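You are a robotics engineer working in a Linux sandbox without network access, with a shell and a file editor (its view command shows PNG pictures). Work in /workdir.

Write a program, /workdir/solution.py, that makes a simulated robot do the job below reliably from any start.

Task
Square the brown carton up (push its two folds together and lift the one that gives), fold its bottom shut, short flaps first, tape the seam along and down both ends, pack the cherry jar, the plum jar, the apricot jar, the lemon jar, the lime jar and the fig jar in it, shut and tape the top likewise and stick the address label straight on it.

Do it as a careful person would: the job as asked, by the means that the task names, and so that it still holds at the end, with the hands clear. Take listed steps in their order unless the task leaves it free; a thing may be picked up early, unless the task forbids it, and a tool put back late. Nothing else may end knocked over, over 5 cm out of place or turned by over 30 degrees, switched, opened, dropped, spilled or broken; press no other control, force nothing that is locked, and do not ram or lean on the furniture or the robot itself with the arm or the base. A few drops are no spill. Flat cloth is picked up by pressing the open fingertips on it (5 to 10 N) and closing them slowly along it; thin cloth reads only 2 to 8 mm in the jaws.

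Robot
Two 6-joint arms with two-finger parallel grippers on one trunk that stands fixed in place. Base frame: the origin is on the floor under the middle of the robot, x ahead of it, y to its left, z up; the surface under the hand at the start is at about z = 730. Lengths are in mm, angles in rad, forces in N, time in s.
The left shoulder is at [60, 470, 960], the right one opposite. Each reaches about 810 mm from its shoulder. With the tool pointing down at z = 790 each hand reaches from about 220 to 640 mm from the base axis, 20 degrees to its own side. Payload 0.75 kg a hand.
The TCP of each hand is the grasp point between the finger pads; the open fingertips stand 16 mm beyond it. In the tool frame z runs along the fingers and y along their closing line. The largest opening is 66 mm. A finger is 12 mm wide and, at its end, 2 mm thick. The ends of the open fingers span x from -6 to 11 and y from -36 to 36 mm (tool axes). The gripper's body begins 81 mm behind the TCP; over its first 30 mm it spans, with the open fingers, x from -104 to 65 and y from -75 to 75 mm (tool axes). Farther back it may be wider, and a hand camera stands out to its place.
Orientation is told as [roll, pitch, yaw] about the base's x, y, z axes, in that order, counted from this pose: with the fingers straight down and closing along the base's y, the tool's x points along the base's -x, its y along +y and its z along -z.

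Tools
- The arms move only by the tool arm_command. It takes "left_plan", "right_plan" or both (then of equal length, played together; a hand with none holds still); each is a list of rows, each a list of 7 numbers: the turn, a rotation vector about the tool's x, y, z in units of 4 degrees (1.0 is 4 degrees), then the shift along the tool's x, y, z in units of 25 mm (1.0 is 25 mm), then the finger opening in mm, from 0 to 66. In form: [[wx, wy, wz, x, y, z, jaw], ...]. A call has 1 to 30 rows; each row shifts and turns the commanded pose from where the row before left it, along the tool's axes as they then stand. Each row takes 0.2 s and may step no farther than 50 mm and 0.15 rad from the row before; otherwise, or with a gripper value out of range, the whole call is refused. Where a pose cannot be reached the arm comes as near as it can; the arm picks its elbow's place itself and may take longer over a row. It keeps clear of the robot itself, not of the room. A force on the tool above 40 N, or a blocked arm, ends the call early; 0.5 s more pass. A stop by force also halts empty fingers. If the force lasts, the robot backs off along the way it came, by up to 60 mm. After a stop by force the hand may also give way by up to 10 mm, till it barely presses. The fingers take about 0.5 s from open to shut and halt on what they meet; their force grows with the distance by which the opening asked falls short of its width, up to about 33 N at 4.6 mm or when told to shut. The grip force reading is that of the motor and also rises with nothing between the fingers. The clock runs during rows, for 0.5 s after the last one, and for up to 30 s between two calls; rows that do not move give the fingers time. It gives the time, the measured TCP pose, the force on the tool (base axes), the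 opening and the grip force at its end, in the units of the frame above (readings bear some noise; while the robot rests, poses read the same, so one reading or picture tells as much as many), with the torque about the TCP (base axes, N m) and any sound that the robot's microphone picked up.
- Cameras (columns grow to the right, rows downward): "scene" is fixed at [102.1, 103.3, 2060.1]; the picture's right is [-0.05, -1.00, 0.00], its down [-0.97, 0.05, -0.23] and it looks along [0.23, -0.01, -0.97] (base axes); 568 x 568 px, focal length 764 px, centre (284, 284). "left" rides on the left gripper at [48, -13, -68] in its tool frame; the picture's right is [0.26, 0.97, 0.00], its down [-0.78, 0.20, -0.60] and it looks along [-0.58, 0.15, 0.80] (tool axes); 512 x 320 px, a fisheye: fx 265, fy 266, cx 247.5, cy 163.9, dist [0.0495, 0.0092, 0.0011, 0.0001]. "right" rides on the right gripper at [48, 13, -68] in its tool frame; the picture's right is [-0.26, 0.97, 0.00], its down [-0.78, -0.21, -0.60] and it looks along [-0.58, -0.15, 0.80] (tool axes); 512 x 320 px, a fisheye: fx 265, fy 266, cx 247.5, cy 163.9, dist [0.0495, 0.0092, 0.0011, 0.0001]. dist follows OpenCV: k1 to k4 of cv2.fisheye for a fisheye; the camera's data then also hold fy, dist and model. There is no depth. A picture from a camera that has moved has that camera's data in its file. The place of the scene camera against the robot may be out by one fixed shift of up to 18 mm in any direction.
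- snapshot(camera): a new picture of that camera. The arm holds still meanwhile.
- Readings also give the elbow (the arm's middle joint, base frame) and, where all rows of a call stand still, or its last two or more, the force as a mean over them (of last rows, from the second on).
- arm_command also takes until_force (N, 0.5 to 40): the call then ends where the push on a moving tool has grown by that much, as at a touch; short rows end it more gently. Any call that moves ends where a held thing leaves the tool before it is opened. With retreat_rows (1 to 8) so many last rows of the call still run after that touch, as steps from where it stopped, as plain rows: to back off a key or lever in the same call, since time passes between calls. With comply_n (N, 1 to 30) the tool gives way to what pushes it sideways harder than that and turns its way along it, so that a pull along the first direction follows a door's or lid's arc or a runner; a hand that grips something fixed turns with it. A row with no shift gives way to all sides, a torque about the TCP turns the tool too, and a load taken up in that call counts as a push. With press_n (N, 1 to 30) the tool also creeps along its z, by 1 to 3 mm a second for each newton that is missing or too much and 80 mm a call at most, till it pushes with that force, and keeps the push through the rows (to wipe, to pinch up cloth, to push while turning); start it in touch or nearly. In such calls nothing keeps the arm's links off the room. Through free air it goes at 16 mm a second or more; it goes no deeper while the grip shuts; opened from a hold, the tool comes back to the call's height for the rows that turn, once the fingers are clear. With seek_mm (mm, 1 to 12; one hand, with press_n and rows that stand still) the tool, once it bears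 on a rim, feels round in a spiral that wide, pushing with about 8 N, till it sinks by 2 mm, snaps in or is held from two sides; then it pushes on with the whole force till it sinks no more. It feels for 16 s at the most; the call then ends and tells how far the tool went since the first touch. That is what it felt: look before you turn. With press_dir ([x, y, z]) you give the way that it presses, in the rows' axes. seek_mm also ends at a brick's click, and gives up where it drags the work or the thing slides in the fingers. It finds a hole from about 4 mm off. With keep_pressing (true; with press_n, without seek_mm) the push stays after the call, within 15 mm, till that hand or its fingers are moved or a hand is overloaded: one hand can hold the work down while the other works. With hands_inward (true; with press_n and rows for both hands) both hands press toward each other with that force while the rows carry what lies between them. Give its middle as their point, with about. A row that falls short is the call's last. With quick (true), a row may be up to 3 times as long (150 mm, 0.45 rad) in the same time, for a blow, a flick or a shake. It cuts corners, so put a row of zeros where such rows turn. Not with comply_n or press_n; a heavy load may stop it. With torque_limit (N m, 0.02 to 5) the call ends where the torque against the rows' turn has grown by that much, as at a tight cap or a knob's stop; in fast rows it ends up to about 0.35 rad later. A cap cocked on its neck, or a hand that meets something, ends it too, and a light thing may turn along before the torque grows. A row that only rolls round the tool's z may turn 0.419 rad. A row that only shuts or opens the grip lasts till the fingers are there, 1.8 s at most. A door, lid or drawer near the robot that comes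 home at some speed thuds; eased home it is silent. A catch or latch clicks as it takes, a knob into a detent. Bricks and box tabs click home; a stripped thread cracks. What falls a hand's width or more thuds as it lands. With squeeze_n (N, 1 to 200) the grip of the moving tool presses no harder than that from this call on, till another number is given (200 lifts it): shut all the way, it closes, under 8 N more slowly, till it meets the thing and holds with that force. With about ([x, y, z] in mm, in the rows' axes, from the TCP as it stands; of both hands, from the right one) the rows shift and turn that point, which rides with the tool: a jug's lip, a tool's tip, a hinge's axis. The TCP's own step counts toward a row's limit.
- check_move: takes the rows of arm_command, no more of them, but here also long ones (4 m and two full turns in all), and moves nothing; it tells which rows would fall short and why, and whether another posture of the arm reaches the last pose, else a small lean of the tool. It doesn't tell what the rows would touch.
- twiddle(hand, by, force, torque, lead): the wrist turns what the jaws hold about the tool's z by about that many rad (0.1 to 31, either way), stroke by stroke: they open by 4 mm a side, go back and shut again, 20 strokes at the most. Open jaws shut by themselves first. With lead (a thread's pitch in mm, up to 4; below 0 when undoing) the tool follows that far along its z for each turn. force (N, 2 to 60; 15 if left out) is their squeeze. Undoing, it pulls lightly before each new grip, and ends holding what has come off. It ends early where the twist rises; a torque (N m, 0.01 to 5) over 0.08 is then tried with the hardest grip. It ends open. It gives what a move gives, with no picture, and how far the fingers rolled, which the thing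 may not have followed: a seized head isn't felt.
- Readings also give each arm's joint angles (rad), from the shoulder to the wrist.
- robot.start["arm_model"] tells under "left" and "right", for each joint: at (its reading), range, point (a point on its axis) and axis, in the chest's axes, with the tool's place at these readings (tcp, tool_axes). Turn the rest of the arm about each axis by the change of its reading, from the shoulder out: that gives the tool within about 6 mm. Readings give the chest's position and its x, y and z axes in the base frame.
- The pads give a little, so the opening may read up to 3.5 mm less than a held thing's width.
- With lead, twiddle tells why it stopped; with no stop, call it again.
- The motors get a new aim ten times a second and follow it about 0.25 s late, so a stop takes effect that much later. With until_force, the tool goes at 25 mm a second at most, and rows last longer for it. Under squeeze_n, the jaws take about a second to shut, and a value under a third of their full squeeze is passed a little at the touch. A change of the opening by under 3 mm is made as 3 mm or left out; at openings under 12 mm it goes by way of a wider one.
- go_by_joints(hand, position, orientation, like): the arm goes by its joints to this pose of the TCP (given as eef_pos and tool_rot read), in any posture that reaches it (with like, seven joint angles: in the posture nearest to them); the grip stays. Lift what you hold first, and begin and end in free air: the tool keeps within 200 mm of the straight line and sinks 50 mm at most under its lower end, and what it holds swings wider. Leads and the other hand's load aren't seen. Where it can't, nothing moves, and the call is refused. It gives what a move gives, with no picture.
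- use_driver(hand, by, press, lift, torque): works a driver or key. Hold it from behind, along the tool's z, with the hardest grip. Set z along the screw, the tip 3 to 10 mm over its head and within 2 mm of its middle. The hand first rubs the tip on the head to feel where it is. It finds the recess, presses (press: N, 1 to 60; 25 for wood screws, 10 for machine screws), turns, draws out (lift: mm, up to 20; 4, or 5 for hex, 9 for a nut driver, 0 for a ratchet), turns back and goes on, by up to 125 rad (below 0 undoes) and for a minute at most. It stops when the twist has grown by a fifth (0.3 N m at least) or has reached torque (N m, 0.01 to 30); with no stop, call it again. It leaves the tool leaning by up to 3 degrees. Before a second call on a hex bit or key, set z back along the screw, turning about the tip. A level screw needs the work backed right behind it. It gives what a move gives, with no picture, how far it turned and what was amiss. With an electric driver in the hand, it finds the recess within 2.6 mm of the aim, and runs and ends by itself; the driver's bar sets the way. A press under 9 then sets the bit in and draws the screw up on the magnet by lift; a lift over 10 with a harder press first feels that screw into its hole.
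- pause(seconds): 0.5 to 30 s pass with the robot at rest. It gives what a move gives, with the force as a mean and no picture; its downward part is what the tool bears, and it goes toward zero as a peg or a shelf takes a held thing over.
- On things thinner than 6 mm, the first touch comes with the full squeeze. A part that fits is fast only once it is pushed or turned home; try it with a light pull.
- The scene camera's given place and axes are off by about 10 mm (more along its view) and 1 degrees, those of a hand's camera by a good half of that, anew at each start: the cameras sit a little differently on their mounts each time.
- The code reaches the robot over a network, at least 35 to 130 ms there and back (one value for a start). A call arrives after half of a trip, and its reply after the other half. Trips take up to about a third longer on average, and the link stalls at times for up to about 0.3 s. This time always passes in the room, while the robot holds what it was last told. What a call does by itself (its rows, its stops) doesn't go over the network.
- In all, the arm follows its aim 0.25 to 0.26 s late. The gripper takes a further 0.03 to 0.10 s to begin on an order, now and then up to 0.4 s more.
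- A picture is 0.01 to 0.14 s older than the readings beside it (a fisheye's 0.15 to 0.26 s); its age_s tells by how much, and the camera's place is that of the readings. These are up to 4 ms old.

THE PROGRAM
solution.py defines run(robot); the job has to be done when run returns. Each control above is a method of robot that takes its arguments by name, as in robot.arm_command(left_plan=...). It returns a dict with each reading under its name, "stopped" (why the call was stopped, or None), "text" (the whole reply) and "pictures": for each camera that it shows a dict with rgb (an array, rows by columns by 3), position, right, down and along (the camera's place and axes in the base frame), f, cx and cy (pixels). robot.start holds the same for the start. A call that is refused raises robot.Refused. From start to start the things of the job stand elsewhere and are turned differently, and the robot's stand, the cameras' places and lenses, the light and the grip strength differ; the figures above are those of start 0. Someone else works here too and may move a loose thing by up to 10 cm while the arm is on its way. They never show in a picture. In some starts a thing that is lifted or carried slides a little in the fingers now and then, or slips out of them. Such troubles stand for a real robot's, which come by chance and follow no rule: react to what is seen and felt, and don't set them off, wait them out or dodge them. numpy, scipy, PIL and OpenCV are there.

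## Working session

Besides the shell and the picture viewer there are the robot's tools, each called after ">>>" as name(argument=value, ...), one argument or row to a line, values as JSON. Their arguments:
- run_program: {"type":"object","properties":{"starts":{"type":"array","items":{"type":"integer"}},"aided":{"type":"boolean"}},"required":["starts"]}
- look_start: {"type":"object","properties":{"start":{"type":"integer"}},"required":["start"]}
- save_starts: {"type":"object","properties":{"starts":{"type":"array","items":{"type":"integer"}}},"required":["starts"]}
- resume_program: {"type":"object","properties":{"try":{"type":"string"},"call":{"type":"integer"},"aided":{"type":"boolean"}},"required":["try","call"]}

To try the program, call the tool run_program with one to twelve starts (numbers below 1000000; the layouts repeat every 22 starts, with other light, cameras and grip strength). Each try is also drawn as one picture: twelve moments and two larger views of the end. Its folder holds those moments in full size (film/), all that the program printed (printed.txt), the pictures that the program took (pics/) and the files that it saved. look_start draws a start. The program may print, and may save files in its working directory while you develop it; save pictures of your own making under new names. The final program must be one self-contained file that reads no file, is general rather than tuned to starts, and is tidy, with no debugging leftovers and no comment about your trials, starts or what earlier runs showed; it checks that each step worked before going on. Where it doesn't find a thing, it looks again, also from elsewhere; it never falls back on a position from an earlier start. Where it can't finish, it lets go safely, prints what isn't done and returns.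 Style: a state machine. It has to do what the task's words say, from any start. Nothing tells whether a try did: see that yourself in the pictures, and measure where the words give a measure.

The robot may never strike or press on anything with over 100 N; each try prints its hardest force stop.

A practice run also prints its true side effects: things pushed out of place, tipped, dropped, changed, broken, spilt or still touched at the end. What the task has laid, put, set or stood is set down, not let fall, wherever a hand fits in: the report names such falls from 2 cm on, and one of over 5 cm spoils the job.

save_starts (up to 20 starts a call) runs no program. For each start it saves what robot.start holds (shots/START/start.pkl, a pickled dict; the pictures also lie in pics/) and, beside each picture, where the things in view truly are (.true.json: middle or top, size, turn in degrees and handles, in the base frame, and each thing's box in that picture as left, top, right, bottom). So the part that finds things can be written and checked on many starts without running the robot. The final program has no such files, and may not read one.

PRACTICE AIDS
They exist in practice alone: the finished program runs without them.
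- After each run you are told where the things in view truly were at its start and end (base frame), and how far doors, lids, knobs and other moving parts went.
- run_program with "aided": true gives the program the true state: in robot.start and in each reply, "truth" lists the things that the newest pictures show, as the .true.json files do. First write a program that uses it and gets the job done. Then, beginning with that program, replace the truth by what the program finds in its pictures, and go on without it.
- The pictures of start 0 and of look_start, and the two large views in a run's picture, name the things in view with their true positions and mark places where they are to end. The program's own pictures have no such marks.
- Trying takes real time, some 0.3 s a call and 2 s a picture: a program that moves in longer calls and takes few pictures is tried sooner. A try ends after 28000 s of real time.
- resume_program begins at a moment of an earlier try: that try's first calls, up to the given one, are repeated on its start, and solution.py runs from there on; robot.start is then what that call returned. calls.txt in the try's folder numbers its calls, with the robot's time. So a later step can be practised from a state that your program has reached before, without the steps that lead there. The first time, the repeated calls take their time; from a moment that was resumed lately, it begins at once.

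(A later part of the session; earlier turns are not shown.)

```bash
cd /workdir && wc -l src/*.py && ls runs | tail -30
```

```text
   485 src/a_core.py
   184 src/b_jars.py
    79 src/c_fit.py
   183 src/c_travel.py
   161 src/d_carton.py
   104 src/e_gun.py
    81 src/e_label.py
   961 src/f_job.py
  2238 total
096_start7
096_start9
097_start0
097_start17
097_start3
097_start4
098_start24
098_start26
098_start27
098_start28
098_start30
098_start32
098_start33
098_start35
098_start36
098_start37
098_start38
098_start43
100_start44
100_start45
100_start47
100_start51
100_start53
100_start55
100_start56
100_start61
100_start62
100_start63
100_start64
100_start65
```

```bash
cd /workdir && cat src/f_job.py | sed -n 1,420p
```

```text
# ---------------------------------------------------------------- the job

SURVEY = {'left': [(0.3, 0.7, 0.8, 0.1, 1.8, -1.3), (0.6, 0.9, 0.6, 1.0, 1.6, 0.7), (0.8, 0.1, 2.1, 1.5, 0.5, 0.0),
                   (1.1, 0.3, 1.7, -0.2, 0.6, -0.9), (1.4, 0.8, 0.8, -0.6, 1.6, 0.2)],
          'right': [(1.5, 0.8, 0.9, -1.1, 1.7, -1.4), (1.3, 0.5, 1.4, -0.6, 1.8, 0.1), (1.0, -0.1, 2.3, -1.0, 0.5, -0.7),
                    (0.6, 0.0, 2.0, 1.1, 0.5, 0.0), (0.4, 0.5, 1.2, 0.2, 1.6, -1.2)]}
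FLAT_PLACE = pose([392, 135, TABLE + 2.6], turn(Z, -12))  # the middle of the flat carton where both arms can square it
OPENED_PLACE = pose([384, 156, TABLE], turn(Z, -12))
FOLD_PLACE = (350, 115, 48)  # x, y and yaw at which both arms can fold the flaps of the standing carton
TAPE_PLACE, DRAG = (337, 45, 37), (7, 6, 3)  # dragged by a flap, the carton stays that much behind the hand
FLIP_PLACE = (385, 90, 12)
PACK_PLACE = (344, 2, 44)
SHUT_PLACE = (365, 42, 38)
OPEN_CARTON = Standing(*PACK_PLACE, 0, -44, -44, -44, -44, rim=UPRIGHT, slack=8)
SWEEP = [vec(x, y, LID_LEVEL) for x, y in ((460, 590), (520, 300), (520, 0), (500, -250), (300, -200), (300, 300))]
TRIES = {'make_room': 16, 'slide': 8, 'square': 8, 'crease': 5, 'draw_near': 8, 'spread': 6, 'pack': 24, 'recover': 12,
         'return_jar': 6, 'fetch_gun': 6, 'return_gun': 6}


def near_place(p, *places):
    """Whether a jar at p stands too near to the standing carton at one of the places."""
    offsets = [np.abs((p - (x, y, 0)) @ turn(Z, yaw))[:2] for x, y, yaw in places]
    return any(np.linalg.norm(np.maximum(offset - (LONG / 2, SHORT / 2), 0)) < 52 for offset in offsets)


def in_the_way(p, flat):
    """Whether a jar at p stands where the carton or the hands will have to be, with the flat carton's middle at flat."""
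    for t in (0, 0.3, 0.6, 1):
        a, b, _ = apply(inv(blend(flat, FLAT_PLACE, t)), p)
        if abs(a) < 160 and abs(b) < 209 or t == 1 and abs(a) < 50 and abs(b) < 285:
            return True
    return near_place(p, FOLD_PLACE, TAPE_PLACE, FLIP_PLACE, PACK_PLACE)


JAR_IN_HAND = vec(2, 0, 4)
# Places in the carton: along, across and the floor's height; then the hand's heading and lean that keep it off the walls.
SLOTS = [(0, 29, 3, 232, -6), (0, -29, 3, 52, -6), (64, 33, 7, 224, -14), (64, -33, 7, 136, -14), (-64, 33, 7, -44, -14), (-64, -33, 7, 44, -14)]


def jar_hold(lid, yaw, lean):
    """The pose in which a hand holds a jar by its top, leaning toward the heading yaw."""
    R = aim(leaning(level(yaw), lean), level(yaw + 90))
    return pose(lid - 9 * Z - R @ JAR_IN_HAND, R)


def jar_paths(lid, lean, blocks):
    """The clear ways down to a jar's place with the hand leaning so."""
    holds = [jar_hold(lid, yaw, lean) for yaw in range(0, 360, 15)]
    paths = [[shifted(backed(T, 40), 55 * Z), shifted(backed(T, 40), 25 * Z), backed(T, 30), T] for T in holds]
    return [path for path in paths if is_clear(path, blocks)]


def slot_paths(carton, side, slot):
    """The ways down to a place in the carton; the hand may come leaning, for more reach."""
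    u, v, floor, yaw, lean = slot
    lid = apply(carton.T, [u, v, 0]) * (1, 1, 0) + (LID_LEVEL + floor + 1) * Z
    T, axis = jar_hold(lid, carton.yaw + yaw, lean), cross(lid - shoulder(side), Z)
    return [[shifted(about(lid, axis, tilt) @ T, 175 * Z), shifted(about(lid, axis, tilt / 3) @ T, 115 * Z), shifted(T, 60 * Z), T]
            for tilt in (0, 12, 24)]


# The stages of squaring: the carton's opening, how far each hand is inside its fold, the hands' leans,
# how far each is up the slanting wall, and how far the left one is off the table.
SQUARING = [(32, 3, 3, (32, 30), 0, 148, 5), (55, 3, 3, (42, 38), 0, 146, 8), (70, 1, 3, (52, 45), 12, 143, 8),
            (84, -2, -2, (62, 45), 42, 141), (100, 0, 0, (68, 45), 55, 140), (120, 0, 0, (70, 45), 60, 140)]


class Folds:
    """The hands at the two folds of the lying carton.

    On the table each leans such that the edge of its inner fingertip is as high as the middle of its fold.
    """

    def __init__(self, carton, gap):
        self.carton, self.gap, self.raised = carton, gap, dict.fromkeys(SIDE, 0)
        self.edges = {'left': vec(0, -2, 16), 'right': vec(0, gap / 2 + 2, 16)}

    def hands(self, opening, left_in, right_in, leans=(30, 28), left_up=0, right_up=150, lift=0, tilt=0):
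        frame = blend(self.carton.T, OPENED_PLACE, np.clip((opening - max(self.carton.opening, 30)) / 45, 0, 1))
        wall = vec(0, -cos(opening), sin(opening))
        left = (105 - left_in) * Y + left_up * wall + (2 + lift) * Z
        right = apply(about(left, X, -tilt), (right_in - 105) * Y + right_up * wall + (self.gap + 4) * sin(28) * Z)
        return {side: frame @ pose(point + self.raised[side] * Z, turn(X, -SIDE[side] * lean) @ DOWN) @ pose(-self.edges[side])
                for side, point, lean in zip(SIDE, (left, right), leans)}

    def squeeze(self, left, right):
        return {'left': -left * self.carton.T[:3, 1], 'right': right * self.carton.T[:3, 1]}

    def span(self, rig):
        return np.linalg.norm(np.subtract(*[apply(rig[side].at, edge) for side, edge in self.edges.items()]))


class Job:
    """The state machine. Each state is a method that does one step, checks it, and gives the name of the next state."""

    def __init__(self, robot):
        self.rig, self.visits = Traveller(robot), Counter()
        self.scene = self.carton = self.label = None
        self.jars, self.packed = {}, {}  # the lids on the table, and those in the carton in its frame
        self.seams, self.sealed, self.laid = 0, False, False
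        self.carried = self.gun_home = self.gun_grip = self.label_hand = None

    def work(self):
        state = 'survey'
        while state != 'done':
            self.visits[state, self.seams] += 1
            self.tries = self.visits[state, self.seams] - 1
            if self.tries >= TRIES.get(state, 4):
                return self.give_up(state)
            try:
                state = self.step(state)
            except (Trouble, ValueError) as trouble:
                print(f'{state}: {trouble}')
                state = 'recover'
        print('The carton is packed, taped and labelled.')

    def step(self, state):
        return getattr(self, state)()

    def next_state(self):
        """What is to be done next, going by how the carton was last seen."""
        carton = self.carton
        if isinstance(carton, Lying):
            return 'stand' if carton.opening > 64 else 'square' if carton.opening > 8 else 'make_room'
        short, long = carton.flaps[::2], carton.flaps[1::2]
        if self.seams == 2:
            return 'fetch_label'
        if self.seams == 1 and not carton.upright:
            return 'flip'
        if carton.upright and (self.jars or max(short) < 68) and not carton.stands_at(PACK_PLACE, 25, 10):
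            return 'draw_near'
        if carton.upright and self.jars:
            return 'spread' if max(carton.flaps) > -26 else 'pack'
        if min(long) > 20 or carton.upright and long[0] > 25:
            return 'fetch_gun' if min(long) > 42 else 'press_long'
        if min(short) < 68:
            return 'crease' if min(short) < 11 and not carton.upright else 'fold_short'
        if carton.upright:
            return 'fold_over' if long[0] > -22 and carton.stands_at(SHUT_PLACE, 20, 7) else 'raise_long'
        return 'fold_long' if long[1] < 20 else 'fold_last'

    def recover(self):
        """Draw both hands back from what they touch, put back what they carry, and look."""
        rig = self.rig
        rig.call('pause', seconds=1.0)
        for side, arm in rig.arms.items():
            if len(rig.loads[side]) and arm.gap < 12:
                rig.loads[side], self.carried, self.gun_grip = (), None, None
            if apart(arm.sent, arm.told)[0] > 50:
                arm.restart()
            holding = len(rig.loads[side]) or self.label_hand and self.label_hand[0] == side
            arm.goal, arm.trim, arm.bearing = arm.q, np.zeros(6), np.zeros(3)
            with suppress(Stopped):
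                rig.play({side: [arm.goal]}, None if holding else min(arm.gap + 14, 66), NO_PUSH, hold=1)
        for side, arm in rig.arms.items():
            if side == 'left' and self.gun_grip is not None:
                rig.back_off(side, 20 * Z + 15 * unit((apply(arm.at, self.gun_grip[:3, 3]) - self.carton.T[:3, 3]) * (1, 1, 0)))
            elif np.abs(arm.q - PARK).max() > 0.2:
                rig.back_off(side, 50 * Z if arm.at[2, 2] < -0.93 else -75 * arm.at[:3, 2])
        if self.carried or self.label_hand or self.gun_grip is not None:
            return 'return_jar' if self.carried else 'lay_label' if self.label_hand else 'return_gun'
        if self.label is None or self.laid:
            return 'smooth_label' if self.laid else 'survey'
        self.look(self.carton, *self.carton.hinges)
        return self.next_state()

    def give_up(self, state):
        rig = self.rig
        for side, arm in rig.arms.items():
            try:
                if len(rig.loads[side]):
                    rig.call('arm_command', until_force=12, **{side + '_plan': [[0, 0, 0, *(-0.5 * arm.told[2, :3]).tolist(), 0]] * 30})
                    arm.restart()
                    rig.grip(side, 66, hold=2)
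                    rig.loads[side] = ()
                    rig.back_off(side, 30 * Z)
                rig.park(side)
            except Trouble as trouble:
                print(f'The {side} hand stays where it is: {trouble}')
        missing = ['tape the bottom'] * (self.seams < 1) + [f'pack the {name} jar' for name in JARS if name not in self.packed]
        print(f"Stopped at '{state}'. Not done: " + ', '.join(missing + ['tape the top'] * (self.seams < 2) + ['stick the label on']))

    # ------------------------------------------------------------ looking

    def survey(self):
        """Calibrate the arms and the cameras on the jars' lids, and find the things."""
        rig = self.rig
        for side in SIDE:
            rig.go_by_joints(side, PARK)
        pictures = [rig.picture('scene')]
        for left, right in zip(SURVEY['left'], SURVEY['right']):
            rig.travel(66, left=vec(*left) + 0.07 * self.tries, right=vec(*right) + 0.07 * self.tries)
            pictures += [rig.picture(side) for side in SIDE]
        rig.park()
        self.jars = calibrate(rig, pictures)
        for arm in rig.arms.values():
            arm.goal = arm.q
        self.look(spot_carton(pictures, Lying(*FLAT_PLACE[:2, 3], 0, 2)))
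        for name in JARS:
            if name not in self.jars:
                self.jars[name] = self.find_jar(name)
        self.find_label()
        return self.next_state()

    def glance(self):
        self.rig.park()
        self.scene = self.rig.picture('scene')
        return self.scene

    def expect(self, carton):
        self.carton = carton
        self.rig.blocks['carton'] = carton.block()

    def lids(self):
        return {**self.jars, **{name: apply(self.carton.T, p) for name, p in self.packed.items()}}

    def look(self, expected, *hinges):
        """Find the carton with all three cameras: as expected but for some hinges, or else anywhere, or as it was before."""
        before = self.carton or expected
        self.expect(expected)
        pictures = [*self.rig.peek(middle_of(expected)), self.glance()]
        clutter = [lid + JAR_SHAPE for name, lid in self.lids().items() if name in self.jars or min(expected.flaps) < 0]
        fits = [fit_carton(pictures, expected, hinges, clutter)]
        if fits[0][1] < 0.8:
            fits += [fit_carton(pictures, spot_carton(pictures, guess), guess.hinges, clutter) for guess in (expected, before)]
        carton, agreement = max(fits, key=lambda fit: fit[1])
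        self.note(f'agreement {[round(float(fit[1]), 2) for fit in fits]}')
        if agreement < 0.62:
            raise Trouble('the carton does not look as it should')
        self.expect(carton)
        return pictures

    def search(self, spot, thing, targets):
        """Spot a thing in the hands' pictures of one of the targets; None among them stands for the scene camera's picture."""
        for target in targets:
            for picture in [self.glance()] if target is None else self.rig.peek(target):
                found = spot(picture)
                if found is not None:
                    self.rig.park()
                    return found
        raise Trouble(f'the {thing} is not to be seen')

    def find_label(self):
        self.label = self.search(spot_label, 'label', [None, *([] if self.label is None else [self.label[:3, 3]]), *SWEEP[::-1]])
        self.rig.blocks['feeder'] = feeder_blocks(self.label)[0]

    # ------------------------------------------------------------ handling jars

    def spot_jar(self, picture, name):
        """Where a picture shows a jar: at its old place or, if it has been moved, where no other one is known to be."""
        old, others = self.jars.get(name), [p for other, p in self.lids().items() if other != name]
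        lid = old is not None and trace_lid(picture, old)
        if lid and lid_misfit(lid[1], name) < 1.5:
            return lid[0]
        strays = [(lid_misfit(colour, name) + (0 if old is None else np.linalg.norm(p - old) / 300), p) for p, colour in find_lids(picture)
                  if lid_misfit(colour, name) < 1 and all(np.linalg.norm(p - known) > 25 for known in others)]
        return min(strays, key=lambda stray: stray[0], default=(0, None))[1]

    def find_jar(self, name):
        return self.search(lambda picture: self.spot_jar(picture, name), f'{name} jar', [self.jars.get(name, SWEEP[2]), *SWEEP, None])

    def obstacles(self, name, carton=None):
        """What a hand must keep off when it takes the named jar."""
        jars = [Block(pose(p - 40 * Z), [0, 0, 20], JAR_RADIUS + 2) for other, p in self.jars.items() if other != name]
        return [*(carton or self.carton).parts, *feeder_blocks(self.label), *jars]

    def holds(self, lid, blocks):
        """The hands and leans with which a jar can be taken from a place."""
        ways = [(lean, jar_paths(lid, lean, blocks)) for lean in (12, -14, 28, -28, 42, -42)]
        for least in (0.2, 0.07):
            holds = [(side, lean) for lean, paths in ways for side in ('right', 'left') if self.rig.can(side, paths, least)]
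            if holds:
                return holds
        return []

    def stays_in_reach(self, lid):
        """Whether a jar can still be taken from a place when the carton stands open."""
        return bool(self.holds(lid, [*OPEN_CARTON.parts, *feeder_blocks(self.label)]))

    def follow_jars(self):
        """Take a closer look at each jar that the scene camera no longer sees in its old place."""
        for name, old in self.jars.items():
            place = self.spot_jar(self.scene, name)
            if place is not None and 8 < np.linalg.norm(place - old) < 150:
                self.jars[name] = self.find_jar(name)

    def go_over_jar(self, name, side, lean):
        """Bring a hand over a jar and make sure that it is still there. Gives the hand's way down, or None."""
        rig, old = self.rig, self.jars[name]
        rig.park(other(side))
        path, = rig.begin(66, **{side: jar_paths(old, lean, self.obstacles(name))})
        rig.move(**{side: path[1]}, mm=20)
        seen = self.spot_jar(rig.picture(side), name)
        self.jars[name] = self.find_jar(name) if seen is None else seen
        shift = self.jars[name] - old
        if np.linalg.norm(shift) > 12:
            return None
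        if seen is None:
            rig.begin(66, **{side: [path]})
            rig.move(**{side: path[1]}, mm=20)
        return [shifted(T, shift) for T in path]

    def take_jar(self, name, side, lean):
        """Lift a jar; False if it turns out to stand elsewhere."""
        rig, path = self.rig, self.go_over_jar(name, side, lean)
        if path is None:
            return False
        rig.move(**{side: path[2:]}, mm=16, hold=1)
        self.note('at jar')
        rig.grip(side, 0, hold=2)
        rig.loads[side], self.carried = [[0, 0, 17, 30]], (side, path)
        rig.move(**{side: path[-2::-1]}, mm=20)
        self.note('lifted')
        if rig[side].gap < 38:
            raise Trouble(f'the {name} jar is not in the hand')
        return True

    def set_jar(self, side, path, jaw):
        rig = self.rig
        rig.move(**{side: path[1:-1]}, mm=20)
        rig.settle(side, within=2.5)
        rig.move(**{side: path[-1]}, mm=12, hold=1)
        self.note('jar down')
        held = rig[side].gap > 38
        rig.grip(side, jaw, hold=1)
        rig.loads[side], self.carried = (), None
        rig.move(**{side: path[-2::-1]}, mm=22)
        if not held:
            raise Trouble('the jar has slipped out of the hand')

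    def return_jar(self):
        side, path = self.carried
        self.rig.park(other(side))
        self.set_jar(side, *self.rig.begin(**{side: [path]}), jaw=62)
        self.look(self.carton)
        return self.next_state()

    def move_jar(self, name, *wishes):
        """Stand a jar on the nearest free spot that meets the first wish that can be met; False if there is none."""
        rig, blocks = self.rig, self.obstacles(name)
        holds = self.holds(self.jars[name], blocks)
        spots = sorted((spot for spot in bare_spots(self.scene) if all(np.linalg.norm(spot - p) > (25 if other == name else 70) for other, p in self.jars.items())),
                       key=lambda spot: np.linalg.norm(spot - self.jars[name]))
        for spot in (spot for wish in wishes for spot in spots if holds and wish(spot)):
            for side, lean in holds:
                paths = jar_paths(spot, lean, blocks)
                if rig.can(side, paths, 0.2):
                    if self.take_jar(name, side, lean):
                        self.set_jar(side, *rig.begin(**{side: paths}), jaw=62)
                        self.jars[name] = spot
                    return True
        return False

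    def clear_away(self, hinders):
        """Move one jar that hinders, or that would be out of reach for packing; False if none can or need be moved."""
        self.follow_jars()
        for name, p in sorted(self.jars.items(), key=lambda jar: jar[1][1]):
            if hinders(p) or not self.stays_in_reach(p):
                wishes = [lambda spot: not hinders(spot) and self.way_to_pack(name, spot, OPEN_CARTON, SLOTS[2:]),
                          lambda spot: not hinders(spot) and self.stays_in_reach(spot),
                          lambda spot: hinders(p) and not hinders(spot)]
                if self.move_jar(name, *wishes):
                    self.glance()
                    return True
        return False

    def make_room(self):
        flat = self.carton.middle
        if self.clear_away(lambda p: in_the_way(p, flat)):
            return 'make_room'
        distance, angle = apart(flat, FLAT_PLACE)
        return 'square' if distance < 22 and angle < 7 else 'slide'

    # ------------------------------------------------------------ setting the carton up

    def slide_paths(self, side, goal):
        """A hand's ways as it presses on its half of the flat carton and takes that to the goal."""
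        s, paths = SIDE[side], []
        for lean in (5, 18, 30):
            press = tip([0, 135 * s, 7 - 2 * s], aim(leaning(-s * Y, lean), -X))
            path = [blend(self.carton.middle, goal, t) @ press for t in (0, 0.5, 1)]
            paths.append([shifted(path[0], 60 * Z), *path, shifted(path[-1], 50 * Z)])
        return self.rig.prefer(side, paths)

    def slide(self):
        """Bring the flat carton to where it is squared. Beyond the right hand's reach, the left one first draws it nearer."""
        rig, flat = self.rig, self.carton.middle
        both = rig.can('right', self.slide_paths('right', FLAT_PLACE), 0.15)
        sides, goal = (SIDE, FLAT_PLACE) if both else (['left'], shifted(flat, 0.6 * (FLAT_PLACE - flat)[:3, 3]))
        paths = dict(zip(sides, rig.begin(50, **{side: self.slide_paths(side, goal) for side in sides})))
        rig.move(**{side: shifted(path[1], 6 * Z) for side, path in paths.items()}, mm=18)
        rig.move(**{side: [path[1]] * 2 for side, path in paths.items()}, push=-8 * Z)
        self.note('pressed')
        rig.move(**{side: path[2:4] for side, path in paths.items()}, mm=12, deg=3, hold=1)
        self.note('slid')
        rig.move(**{side: path[4] for side, path in paths.items()}, mm=20, push=NO_PUSH)
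        self.look(Lying(*apply(goal, 75 * Y)[:2], heading(goal[:3, 0]), 2))
        return self.next_state()

    def square(self):
        """Push the folds together, lift the one that gives, and bend the walls well past square so that they stay."""
        rig, folds = self.rig, Folds(self.carton, (12, 10, 14)[self.tries % 3])
        stages = [stage for stage in SQUARING if stage[0] > self.carton.opening + 4]
        outside = folds.hands(0, -14, -12) if self.carton.opening < 8 else folds.hands(self.carton.opening, -18, -18, stages[0][3], 0, 146, 8)
        rig.begin({'left': 0, 'right': folds.gap},
                  **{side: [[shifted(T, 60 * Z), T, *[folds.hands(*stage)[side] for stage in stages]]] for side, T in outside.items()})
        rig.move(**{side: shifted(T, 6 * Z) for side, T in outside.items()}, mm=15, hold=1)
        if self.carton.opening < 8:
            self.buckle(folds)
        for stage in stages:
            rig.move(**folds.hands(*stage), mm=9, deg=4, push=folds.squeeze(11, 11) if stage[0] < 60 else NO_PUSH)
            self.note(f'{stage[0]} {folds.span(rig):.0f}')
        left, right, across = rig['left'].aimed, rig['right'].aimed, OPENED_PLACE[:3, 1]
        rig.move(left=[shifted(left, 22 * across + 10 * Z), shifted(left, 90 * across + 110 * Z)], mm=25)
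        rig.move(right=shifted(right, 30 * across - 35 * Z), mm=8, hold=10)
        self.note('135')
        rig.move(right=[shifted(right, b * across + z * Z) for b, z in ((20, -5), (-10, 30), (-50, 70), (-100, 110))], mm=10)
        self.look(Lying(*OPENED_PLACE[:2, 3], heading(OPENED_PLACE[:3, 0]), 88), *Lying.hinges)
```

```bash
cd /workdir && cat src/f_job.py | sed -n 420,961p | cut -c1-220 | head -290
```

```text
        self.look(Lying(*OPENED_PLACE[:2, 3], heading(OPENED_PLACE[:3, 0]), 88), *Lying.hinges)
        return self.next_state()

    def buckle(self, folds):
        """The flat carton gives only to a push between its two layers, so the hands first feel for the table."""
        rig = self.rig
        left_depth, right_depth = rig.touch_down(*SIDE)
        folds.raised.update(left=7.5 - left_depth, right=6 - right_depth)
        self.note('down')
        rig.move(left=[folds.hands(0, -14, -12, lift=3)['left'], folds.hands(0, -7, -12)['left']], mm=8, hold=1)
        rig.settle('left', within=0.8)
        self.note('near')
        rig.move(left=folds.hands(0, 20, -12)['left'], mm=5, hold=1)
        self.note('touch')
        rig.move(**{side: [T] * 3 for side, T in folds.hands(0, 16, -12).items()}, push=folds.squeeze(14, 10))
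        flat = folds.span(rig)
        self.note(f'squeezed {flat:.0f}')
        rig.move(**folds.hands(0, 16, -12, tilt=11), mm=12, hold=1)
        self.note(f'lifted {folds.span(rig):.0f}')
        for force, lift in ((19, 2.5), (22, 4.5), (25, 6.5)):
            if flat - folds.span(rig) < 10:
                rig.move(left=[folds.hands(0, 24, -12, lift=lift)['left']] * 3, push=folds.squeeze(force, 0), hold=1)
                self.note(f'pushed {force} {folds.span(rig):.0f}')
        if flat - folds.span(rig) < 10:
            rig.move(**{side: [T] * 2 for side, T in folds.hands(0, 8, -12, lift=2).items()}, mm=6, push=NO_PUSH)
            raise Trouble('the carton does not give')

    def stand(self):
        """Take the upper bottom flap and stand the carton on its top end."""
        rig, lying = self.rig, self.carton
        start, yaw = lying.middle[:3, 3], lying.values[2]

        def hand(t):
            a = 90 * t
            middle = start + (FOLD_PLACE - start) * t * t
            middle[2] = TABLE + 76 * cos(a) + 131 * sin(a) + 22 * min(1, 3 * t)
            tube = pose(middle, turn(Z, yaw + (FOLD_PLACE[2] - 90 - yaw) * t * t) @ turn(Y, a))
            pitch = turn(Y, 19 - 17 * t)
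            return tube @ pose([-113, lying.slope[1] / 2, 74.5], aim(pitch @ level(-8), pitch @ Z))

        path = [hand(t) for t in np.linspace(0, 1, 13)]
        path[0], path[1] = shifted(path[0], 13 * Z), shifted(path[1], 5 * Z)
        rig.begin(45, left=[[backed(path[0], 45), *path]])
        rig.move(left=path[0], mm=15, hold=1)
        self.pinch('left')
        rig.move(left=path[1:], mm=18, deg=4)
        self.note('turned')
        rig.move(left=shifted(path[-1], -24 * Z), mm=8, hold=1)
        self.note('set')
        rig.grip('left', 45, hold=1)
        rig.move(left=shifted(path[-1], 30 * Z) @ pose(0 * Z, turn(X, -18)), mm=20)
        self.look(Standing(*FOLD_PLACE, 0, 0, 0, 0, 0, rim=BOTTOM_UP))
        return self.next_state()

    def pinch(self, side, least=0.6):
        self.rig.grip(side, 0, hold=2)
        self.note(f'pinched {self.rig[side].gap}')
        if self.rig[side].gap < least:
            raise Trouble(f'the {side} fingers have shut on nothing')

    # ------------------------------------------------------------ folding an end shut

    def flap_paths(self, i, place, angles):
        carton = self.carton
        flaps = [carton.flap(i), *[(carton if carton.upright else place).flap(i, a) for a in (carton.flaps[i], *angles)], place.flap(i)]
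        path = [flap @ pose(60 * Z, DOWN) for flap in flaps]
        return either_roll([backed(path[0], 55), *path, backed(path[-1], 55)])

    def bend_flap(self, i, place, angles=()):
        """Take a flap by its edge with the left hand, and bend it through the angles while the carton goes to its place."""
        rig = self.rig
        path, = rig.begin(40, left=self.flap_paths(i, place, angles))
        rig.move(left=path[1], mm=20, hold=1)
        self.pinch('left')
        rig.move(left=path[2:-1], mm=12, deg=4, hold=1)
        rig.grip('left', 40, hold=1)
        rig.move(left=path[-1], mm=25)
        self.look(place, 4 + i)
        return self.next_state()

    def crease(self):
        """Bend a short flap in between the long ones, where it keeps the carton square."""
        carton = self.carton
        i = next(i for i in SHORT_FLAPS if carton.flaps[i] < 11)
        return self.bend_flap(i, Standing(*FOLD_PLACE, carton.skew / 2, *carton.flaps, rim=BOTTOM_UP).folded({i: 21}), (16, 32, 48, 35))

    def fingertip(self, i, angle, lean, along=0.0, out=47.0):
        """The pose in which shut fingers bear on the outside of a flap that is at this angle, so far along and out from its hinge."""
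        inward = -self.carton.flap(i, 0)[:3, 1]
        return tip(apply(self.carton.flap(i, angle), [along, 0, out]), aim(leaning(inward, lean), cross(Z, inward)))

    def push_paths(self, side, i, start, last, rest, leans, along=0.0):
        """A fingertip's ways as it comes down outside a flap, pushes it in, lets it come back gently and leaves it."""
        angles, paths = (*np.linspace(max(start - 25, -35), last, 10), *np.linspace(last, rest - 22, 5)), []
        hinge = self.carton.flap(i, 0)
        sideways = math.copysign(1, cross(hinge[:3, 1], Z) @ (shoulder(side) - hinge[:3, 3]))
        for steeper, swing in ((0, 0), (10, 0), (20, 0), (10, 15), (20, 15), (20, 28), (30, 28)):
            path = [self.fingertip(i, a, np.interp(last - a, (10, 45), leans[::-1]) - steeper, along) for a in angles]
            path = [about(apply(T, 16 * Z), hinge[:3, 1], sideways * swing) @ T for T in path]
            outside = shifted(path[0], max(FLAP * sin(-start) - 10, 0) * hinge[:3, 1])
            paths.append([shifted(outside, 50 * Z), outside, *path, shifted(path[-1], 80 * Z)])
        return self.rig.prefer(side, paths)

    def push_pair(self, flaps, last, rest, leans):
        """Push two opposite flaps in at once, so that the carton stays put."""
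        rig = self.rig
        left, right = rig.begin(0, **{side: self.push_paths(side, i, self.carton.flaps[i], last, rest, leans) for side, i in zip(SIDE, flaps)})
        for part, mm, rows in ((slice(1, 2), 20, 0), (slice(2, 12), 10, 15), (slice(12, 17), 7, 0), (slice(17, 18), 25, 0)):
            rig.move(left=left[part], right=right[part], mm=mm, hold=rows)
            self.note('pair')
        self.look(self.carton.folded(dict.fromkeys(flaps, rest)), *[4 + i for i in flaps])
        return self.next_state()

    def fold_short(self):
        """Bend the short flaps as far as they go, so that they stay nearly level."""
        return self.push_pair(SHORT_FLAPS, *((136, 78) if self.carton.upright else (150, 82)), (52, 30))

    def raise_long(self):
        placed = Standing(*SHUT_PLACE, 0, *self.carton.flaps, rim=UPRIGHT)
        return self.bend_flap(1, placed.folded({1: -2}), (-25, -8, 12, 12, -2))

    def fold_over(self):
        """Fold the top's first long flap over the short ones, which the jars keep from being bent far enough to stay level.

        The right hand takes it loosely and so deep that its inner fingertip holds the near short flap down.
        """
        rig, carton = self.rig, self.carton
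        stages = [*((a, 0) for a in np.linspace(carton.flaps[1] / 2, 48, 6)), (41, 4)]
        roll = [carton.flap(1, a) @ tip([-46, out, 5], aim(leaning(X, 53), Y)) for a, out in stages]
        hold = [self.fingertip(0, a, 25, 10, 33) for a in (45, 110)]
        above = shifted(hold[1], 115 * Z - 10 * carton.u)
        roll, = rig.begin(40, right=either_roll([shifted(backed(roll[0], 70), 12 * Z), shifted(roll[0], 20 * Z), *roll, backed(roll[-1], 100)]))
        rig.move(right=roll[1:3], mm=12, hold=1)
        rig.grip('right', 10, hold=1)
        self.note('caged')
        rig.begin(0, left=[[above, *hold]])
        rig.move(left=hold, mm=15, hold=1)
        self.note('held')
        rig.move(right=roll[3:-2], mm=8, deg=3.5)
        self.note('48')
        rig.move(left=above, mm=20)
        push, = rig.begin(left=self.push_paths('left', 1, 34, 94, 51, (45, 45), 20))
        rig.move(left=push[1:6], mm=15)
        self.note('taken')
        rig.move(right=roll[-2], jaw=18, mm=4, hold=1)
        self.note('loose')
        rig.move(right=roll[-1], mm=15)
        self.note('out')
        rig.move(left=push[6:12], mm=8, hold=10)
        self.note('down')
        rig.move(left=push[12:17], mm=7)
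        rig.move(left=push[17], mm=25)
        self.look(carton.folded({0: 87, 1: 50, 2: 87}), 5)
        return self.next_state()

    def roll_flap(self, i, angle):
        """The right hand's pose as it holds a long flap by its near end."""
        end = 1 if i == 1 else -1
        return self.carton.flap(i, angle) @ pose([-88 * end, 0, 56], aim(leaning(end * X, 65), -end * Y))

    def fold_long(self):
        """Roll the first long flap in while the other hand keeps the far short flap out of its way."""
        rig, carton = self.rig, self.carton
        roll = [self.roll_flap(3, a) for a in np.linspace(carton.flaps[3], 55, 5)] + [self.roll_flap(3, 72)]
        hold = [self.fingertip(0, a, lean, -10, 53) for a, lean in ((60, 40), (100, 35))]
        rig.begin(40, right=[[backed(roll[0], 60), *roll]])
        rig.move(right=roll[0], mm=15, hold=1)
        self.pinch('right')
        rig.begin(0, left=[[shifted(hold[0], 70 * Z), *hold]])
        rig.move(left=hold, mm=15, hold=1)
        self.note('held')
        rig.move(right=roll[1:-1], mm=8, deg=3.5)
        self.note('55')
        rig.move(left=[shifted(hold[1], 25 * carton.u + 30 * Z), shifted(hold[1], 30 * carton.u + 30 * carton.v + 120 * Z)], mm=20)
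        rig.park('left')
        rig.move(right=[roll[-1], self.roll_flap(3, 50)], mm=8, deg=4)
        self.expect(Standing(*np.add(TAPE_PLACE, DRAG), carton.skew, 85, carton.flaps[1], 85, 31, rim=carton.rim))
        rig.move(right=[self.roll_flap(3, 50), self.roll_flap(3, 43)], mm=12, deg=3, hold=1)
        rig.grip('right', 25, hold=1)
        rig.move(right=backed(rig['right'].aimed, 60), mm=20)
        self.look(self.carton, 7)
        return self.next_state()

    def fold_last(self):
        rig, carton = self.rig, self.carton
        roll = [self.roll_flap(1, a) for a in (*np.linspace(carton.flaps[1], 72, 6), 38)]
        roll, = rig.begin(40, right=either_roll([backed(roll[0], 60), *roll, backed(roll[-1], 60)]))
        rig.move(right=roll[1], mm=15, hold=1)
        self.pinch('right')
        rig.move(right=roll[2:-1], mm=8, deg=4)
        rig.grip('right', 25, hold=1)
        rig.move(right=roll[-1], mm=20)
        self.look(carton.folded({1: 31}), 5)
        return self.next_state()

    def press_long(self):
        return self.push_pair(LONG_FLAPS, 98, 51, (45, 50))

    # ------------------------------------------------------------ taping

    def gun_path(self, gun):
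        """From a view of the roll down to the handle; tilting so that the wrist stays bent, and askew where the forearm would be at its end."""
        for least, askew in product((0.15, 0.07), (0, 3, -3, 6, -6, 9, -9)):
            grasp = gun @ about(GUN_GRASP[:3, 3], Z, askew) @ GUN_GRASP
            path = [shifted(grasp @ pose(0 * Z, turn(Y, tilt)), height * Z - back * gun[:3, 0])
                    for back, height, tilt in ((25, 155, 22), (0, 90, 13), (0, 45, 7), (0, 0, 0))]
            if self.rig.can('left', [path], least):
                return path
        raise Trouble('the tape gun is out of reach')

    def fetch_gun(self):
        rig = self.rig
        rough = self.search(spot_gun, 'tape gun', [None, *SWEEP])
        rig.begin(56, left=[self.gun_path(rough)])
        gun = spot_gun(rig.picture('left'))
        self.note('gun', gun)
        if gun is None or apart(gun, rough)[0] > 30:
            raise Trouble('the tape gun has moved')
        path, = rig.begin(left=[self.gun_path(gun)])
        if self.gun_home is None or apart(self.gun_home[-1], path[-1])[0] > 35:
            self.gun_home = path
        rig.move(left=path[1:-1], mm=16)
        rig.settle('left')
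        rig.move(left=path[-1], mm=10, hold=1)
        self.note('at handle')
        if apart(rig['left'].at, path[-1])[0] > 14:
            raise Trouble('the hand does not get down to the handle')
        self.pinch('left', 15)
        self.gun_grip, self.sealed = gun_grip(42), False
        rig.loads['left'] = gun_load(self.gun_grip)
        rig.move(left=path[-2::-1], mm=15, hold=3)
        self.feel_gun()
        return 'aim_gun'

    def feel_gun(self):
        """See how the gun hangs in the hand; False if the picture does not tell."""
        rig = self.rig
        grip = held_gun(rig.picture('left'), forward('left', rig['left'].q), self.gun_grip)
        self.note('grip', grip)
        if rig['left'].gap < 15:
            raise Trouble('the tape gun has slipped out of the hand')
        if grip is not None:
            self.gun_grip, rig.loads['left'] = grip, gun_load(grip)
        return grip is not None

    def bar(self, u, v, height):
        """The pose in which the right fingers lie across the top of the carton."""
        return self.carton.T @ tip([u + 10, v, 8 + height], turn(Z, -15) @ aim(leaning(Y, 62), X))

    def roller(self, stage):
        """The left hand's pose and its push at a stage of the roller's way; the gun yields a little in the grip."""
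        u, height, slant, along, up = stage
        force, back = vec(along, 0, up), -vec(cos(slant), 0, sin(slant))
        gun = pose([u, -SIDE_YIELD, height + LOW_SAG * (self.carton.upright and height < 0)], aim(Y, cross(Y, back)))
        hand = gun @ inv(self.gun_grip)
        torque = cross(gun[:3, 3] - hand[:3, 3], force)[1] / 1000
        return self.carton.T @ about(hand[:3, 3], Y, -GRIP_YIELD * torque) @ hand, -self.carton.T[:3, :3] @ force

    def aim_gun(self):
        self.rig.begin(left=[[self.roller(stage)[0] for part in ROLLER_WAY.values() for stage in part]])
        if not self.feel_gun() and not self.feel_gun():
            raise Trouble('the tape gun does not show in the hand')
        self.note('aimed')
        return 'hold_shut'

    def hold_shut(self):
        rig = self.rig
        path = [self.bar(50, 38, 85), self.bar(50, 38, 55), self.bar(50, 24, 0)]
        rig.begin(30, right=[path])
        rig.move(right=path[1], mm=20)
        rig.move(right=path[2], mm=8, push=-10 * Z)
        rig.move(right=[path[2]] * 3, push=-22 * Z, hold=1)
        self.note('held')
        self.note([rig.picture('right'), rig.picture('scene')] and 'seen')
        return 'tape'

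    def roll(self, stages, mm=7, hold=0):
        """Take the roller through the stages. Gives how often the tape was heard to rip off the roll, and to snap."""
        rig = self.rig
        rig.heard.clear()
        for stage in stages:
            hand, push = self.roller(stage)
            rig.move(left=between(rig['left'].aimed, hand, 4), push=push, mm=mm, deg=4, hold=hold)
            self.note(f'{stage[:2]} f{stage[3]:.0f} {dict(rig.heard)}')
        return rig.heard.copy()

    def poise(self, stages):
        """Bring the roller through free air to where it is to land."""
        self.roll(stages, 16)
        self.feel_gun()
```

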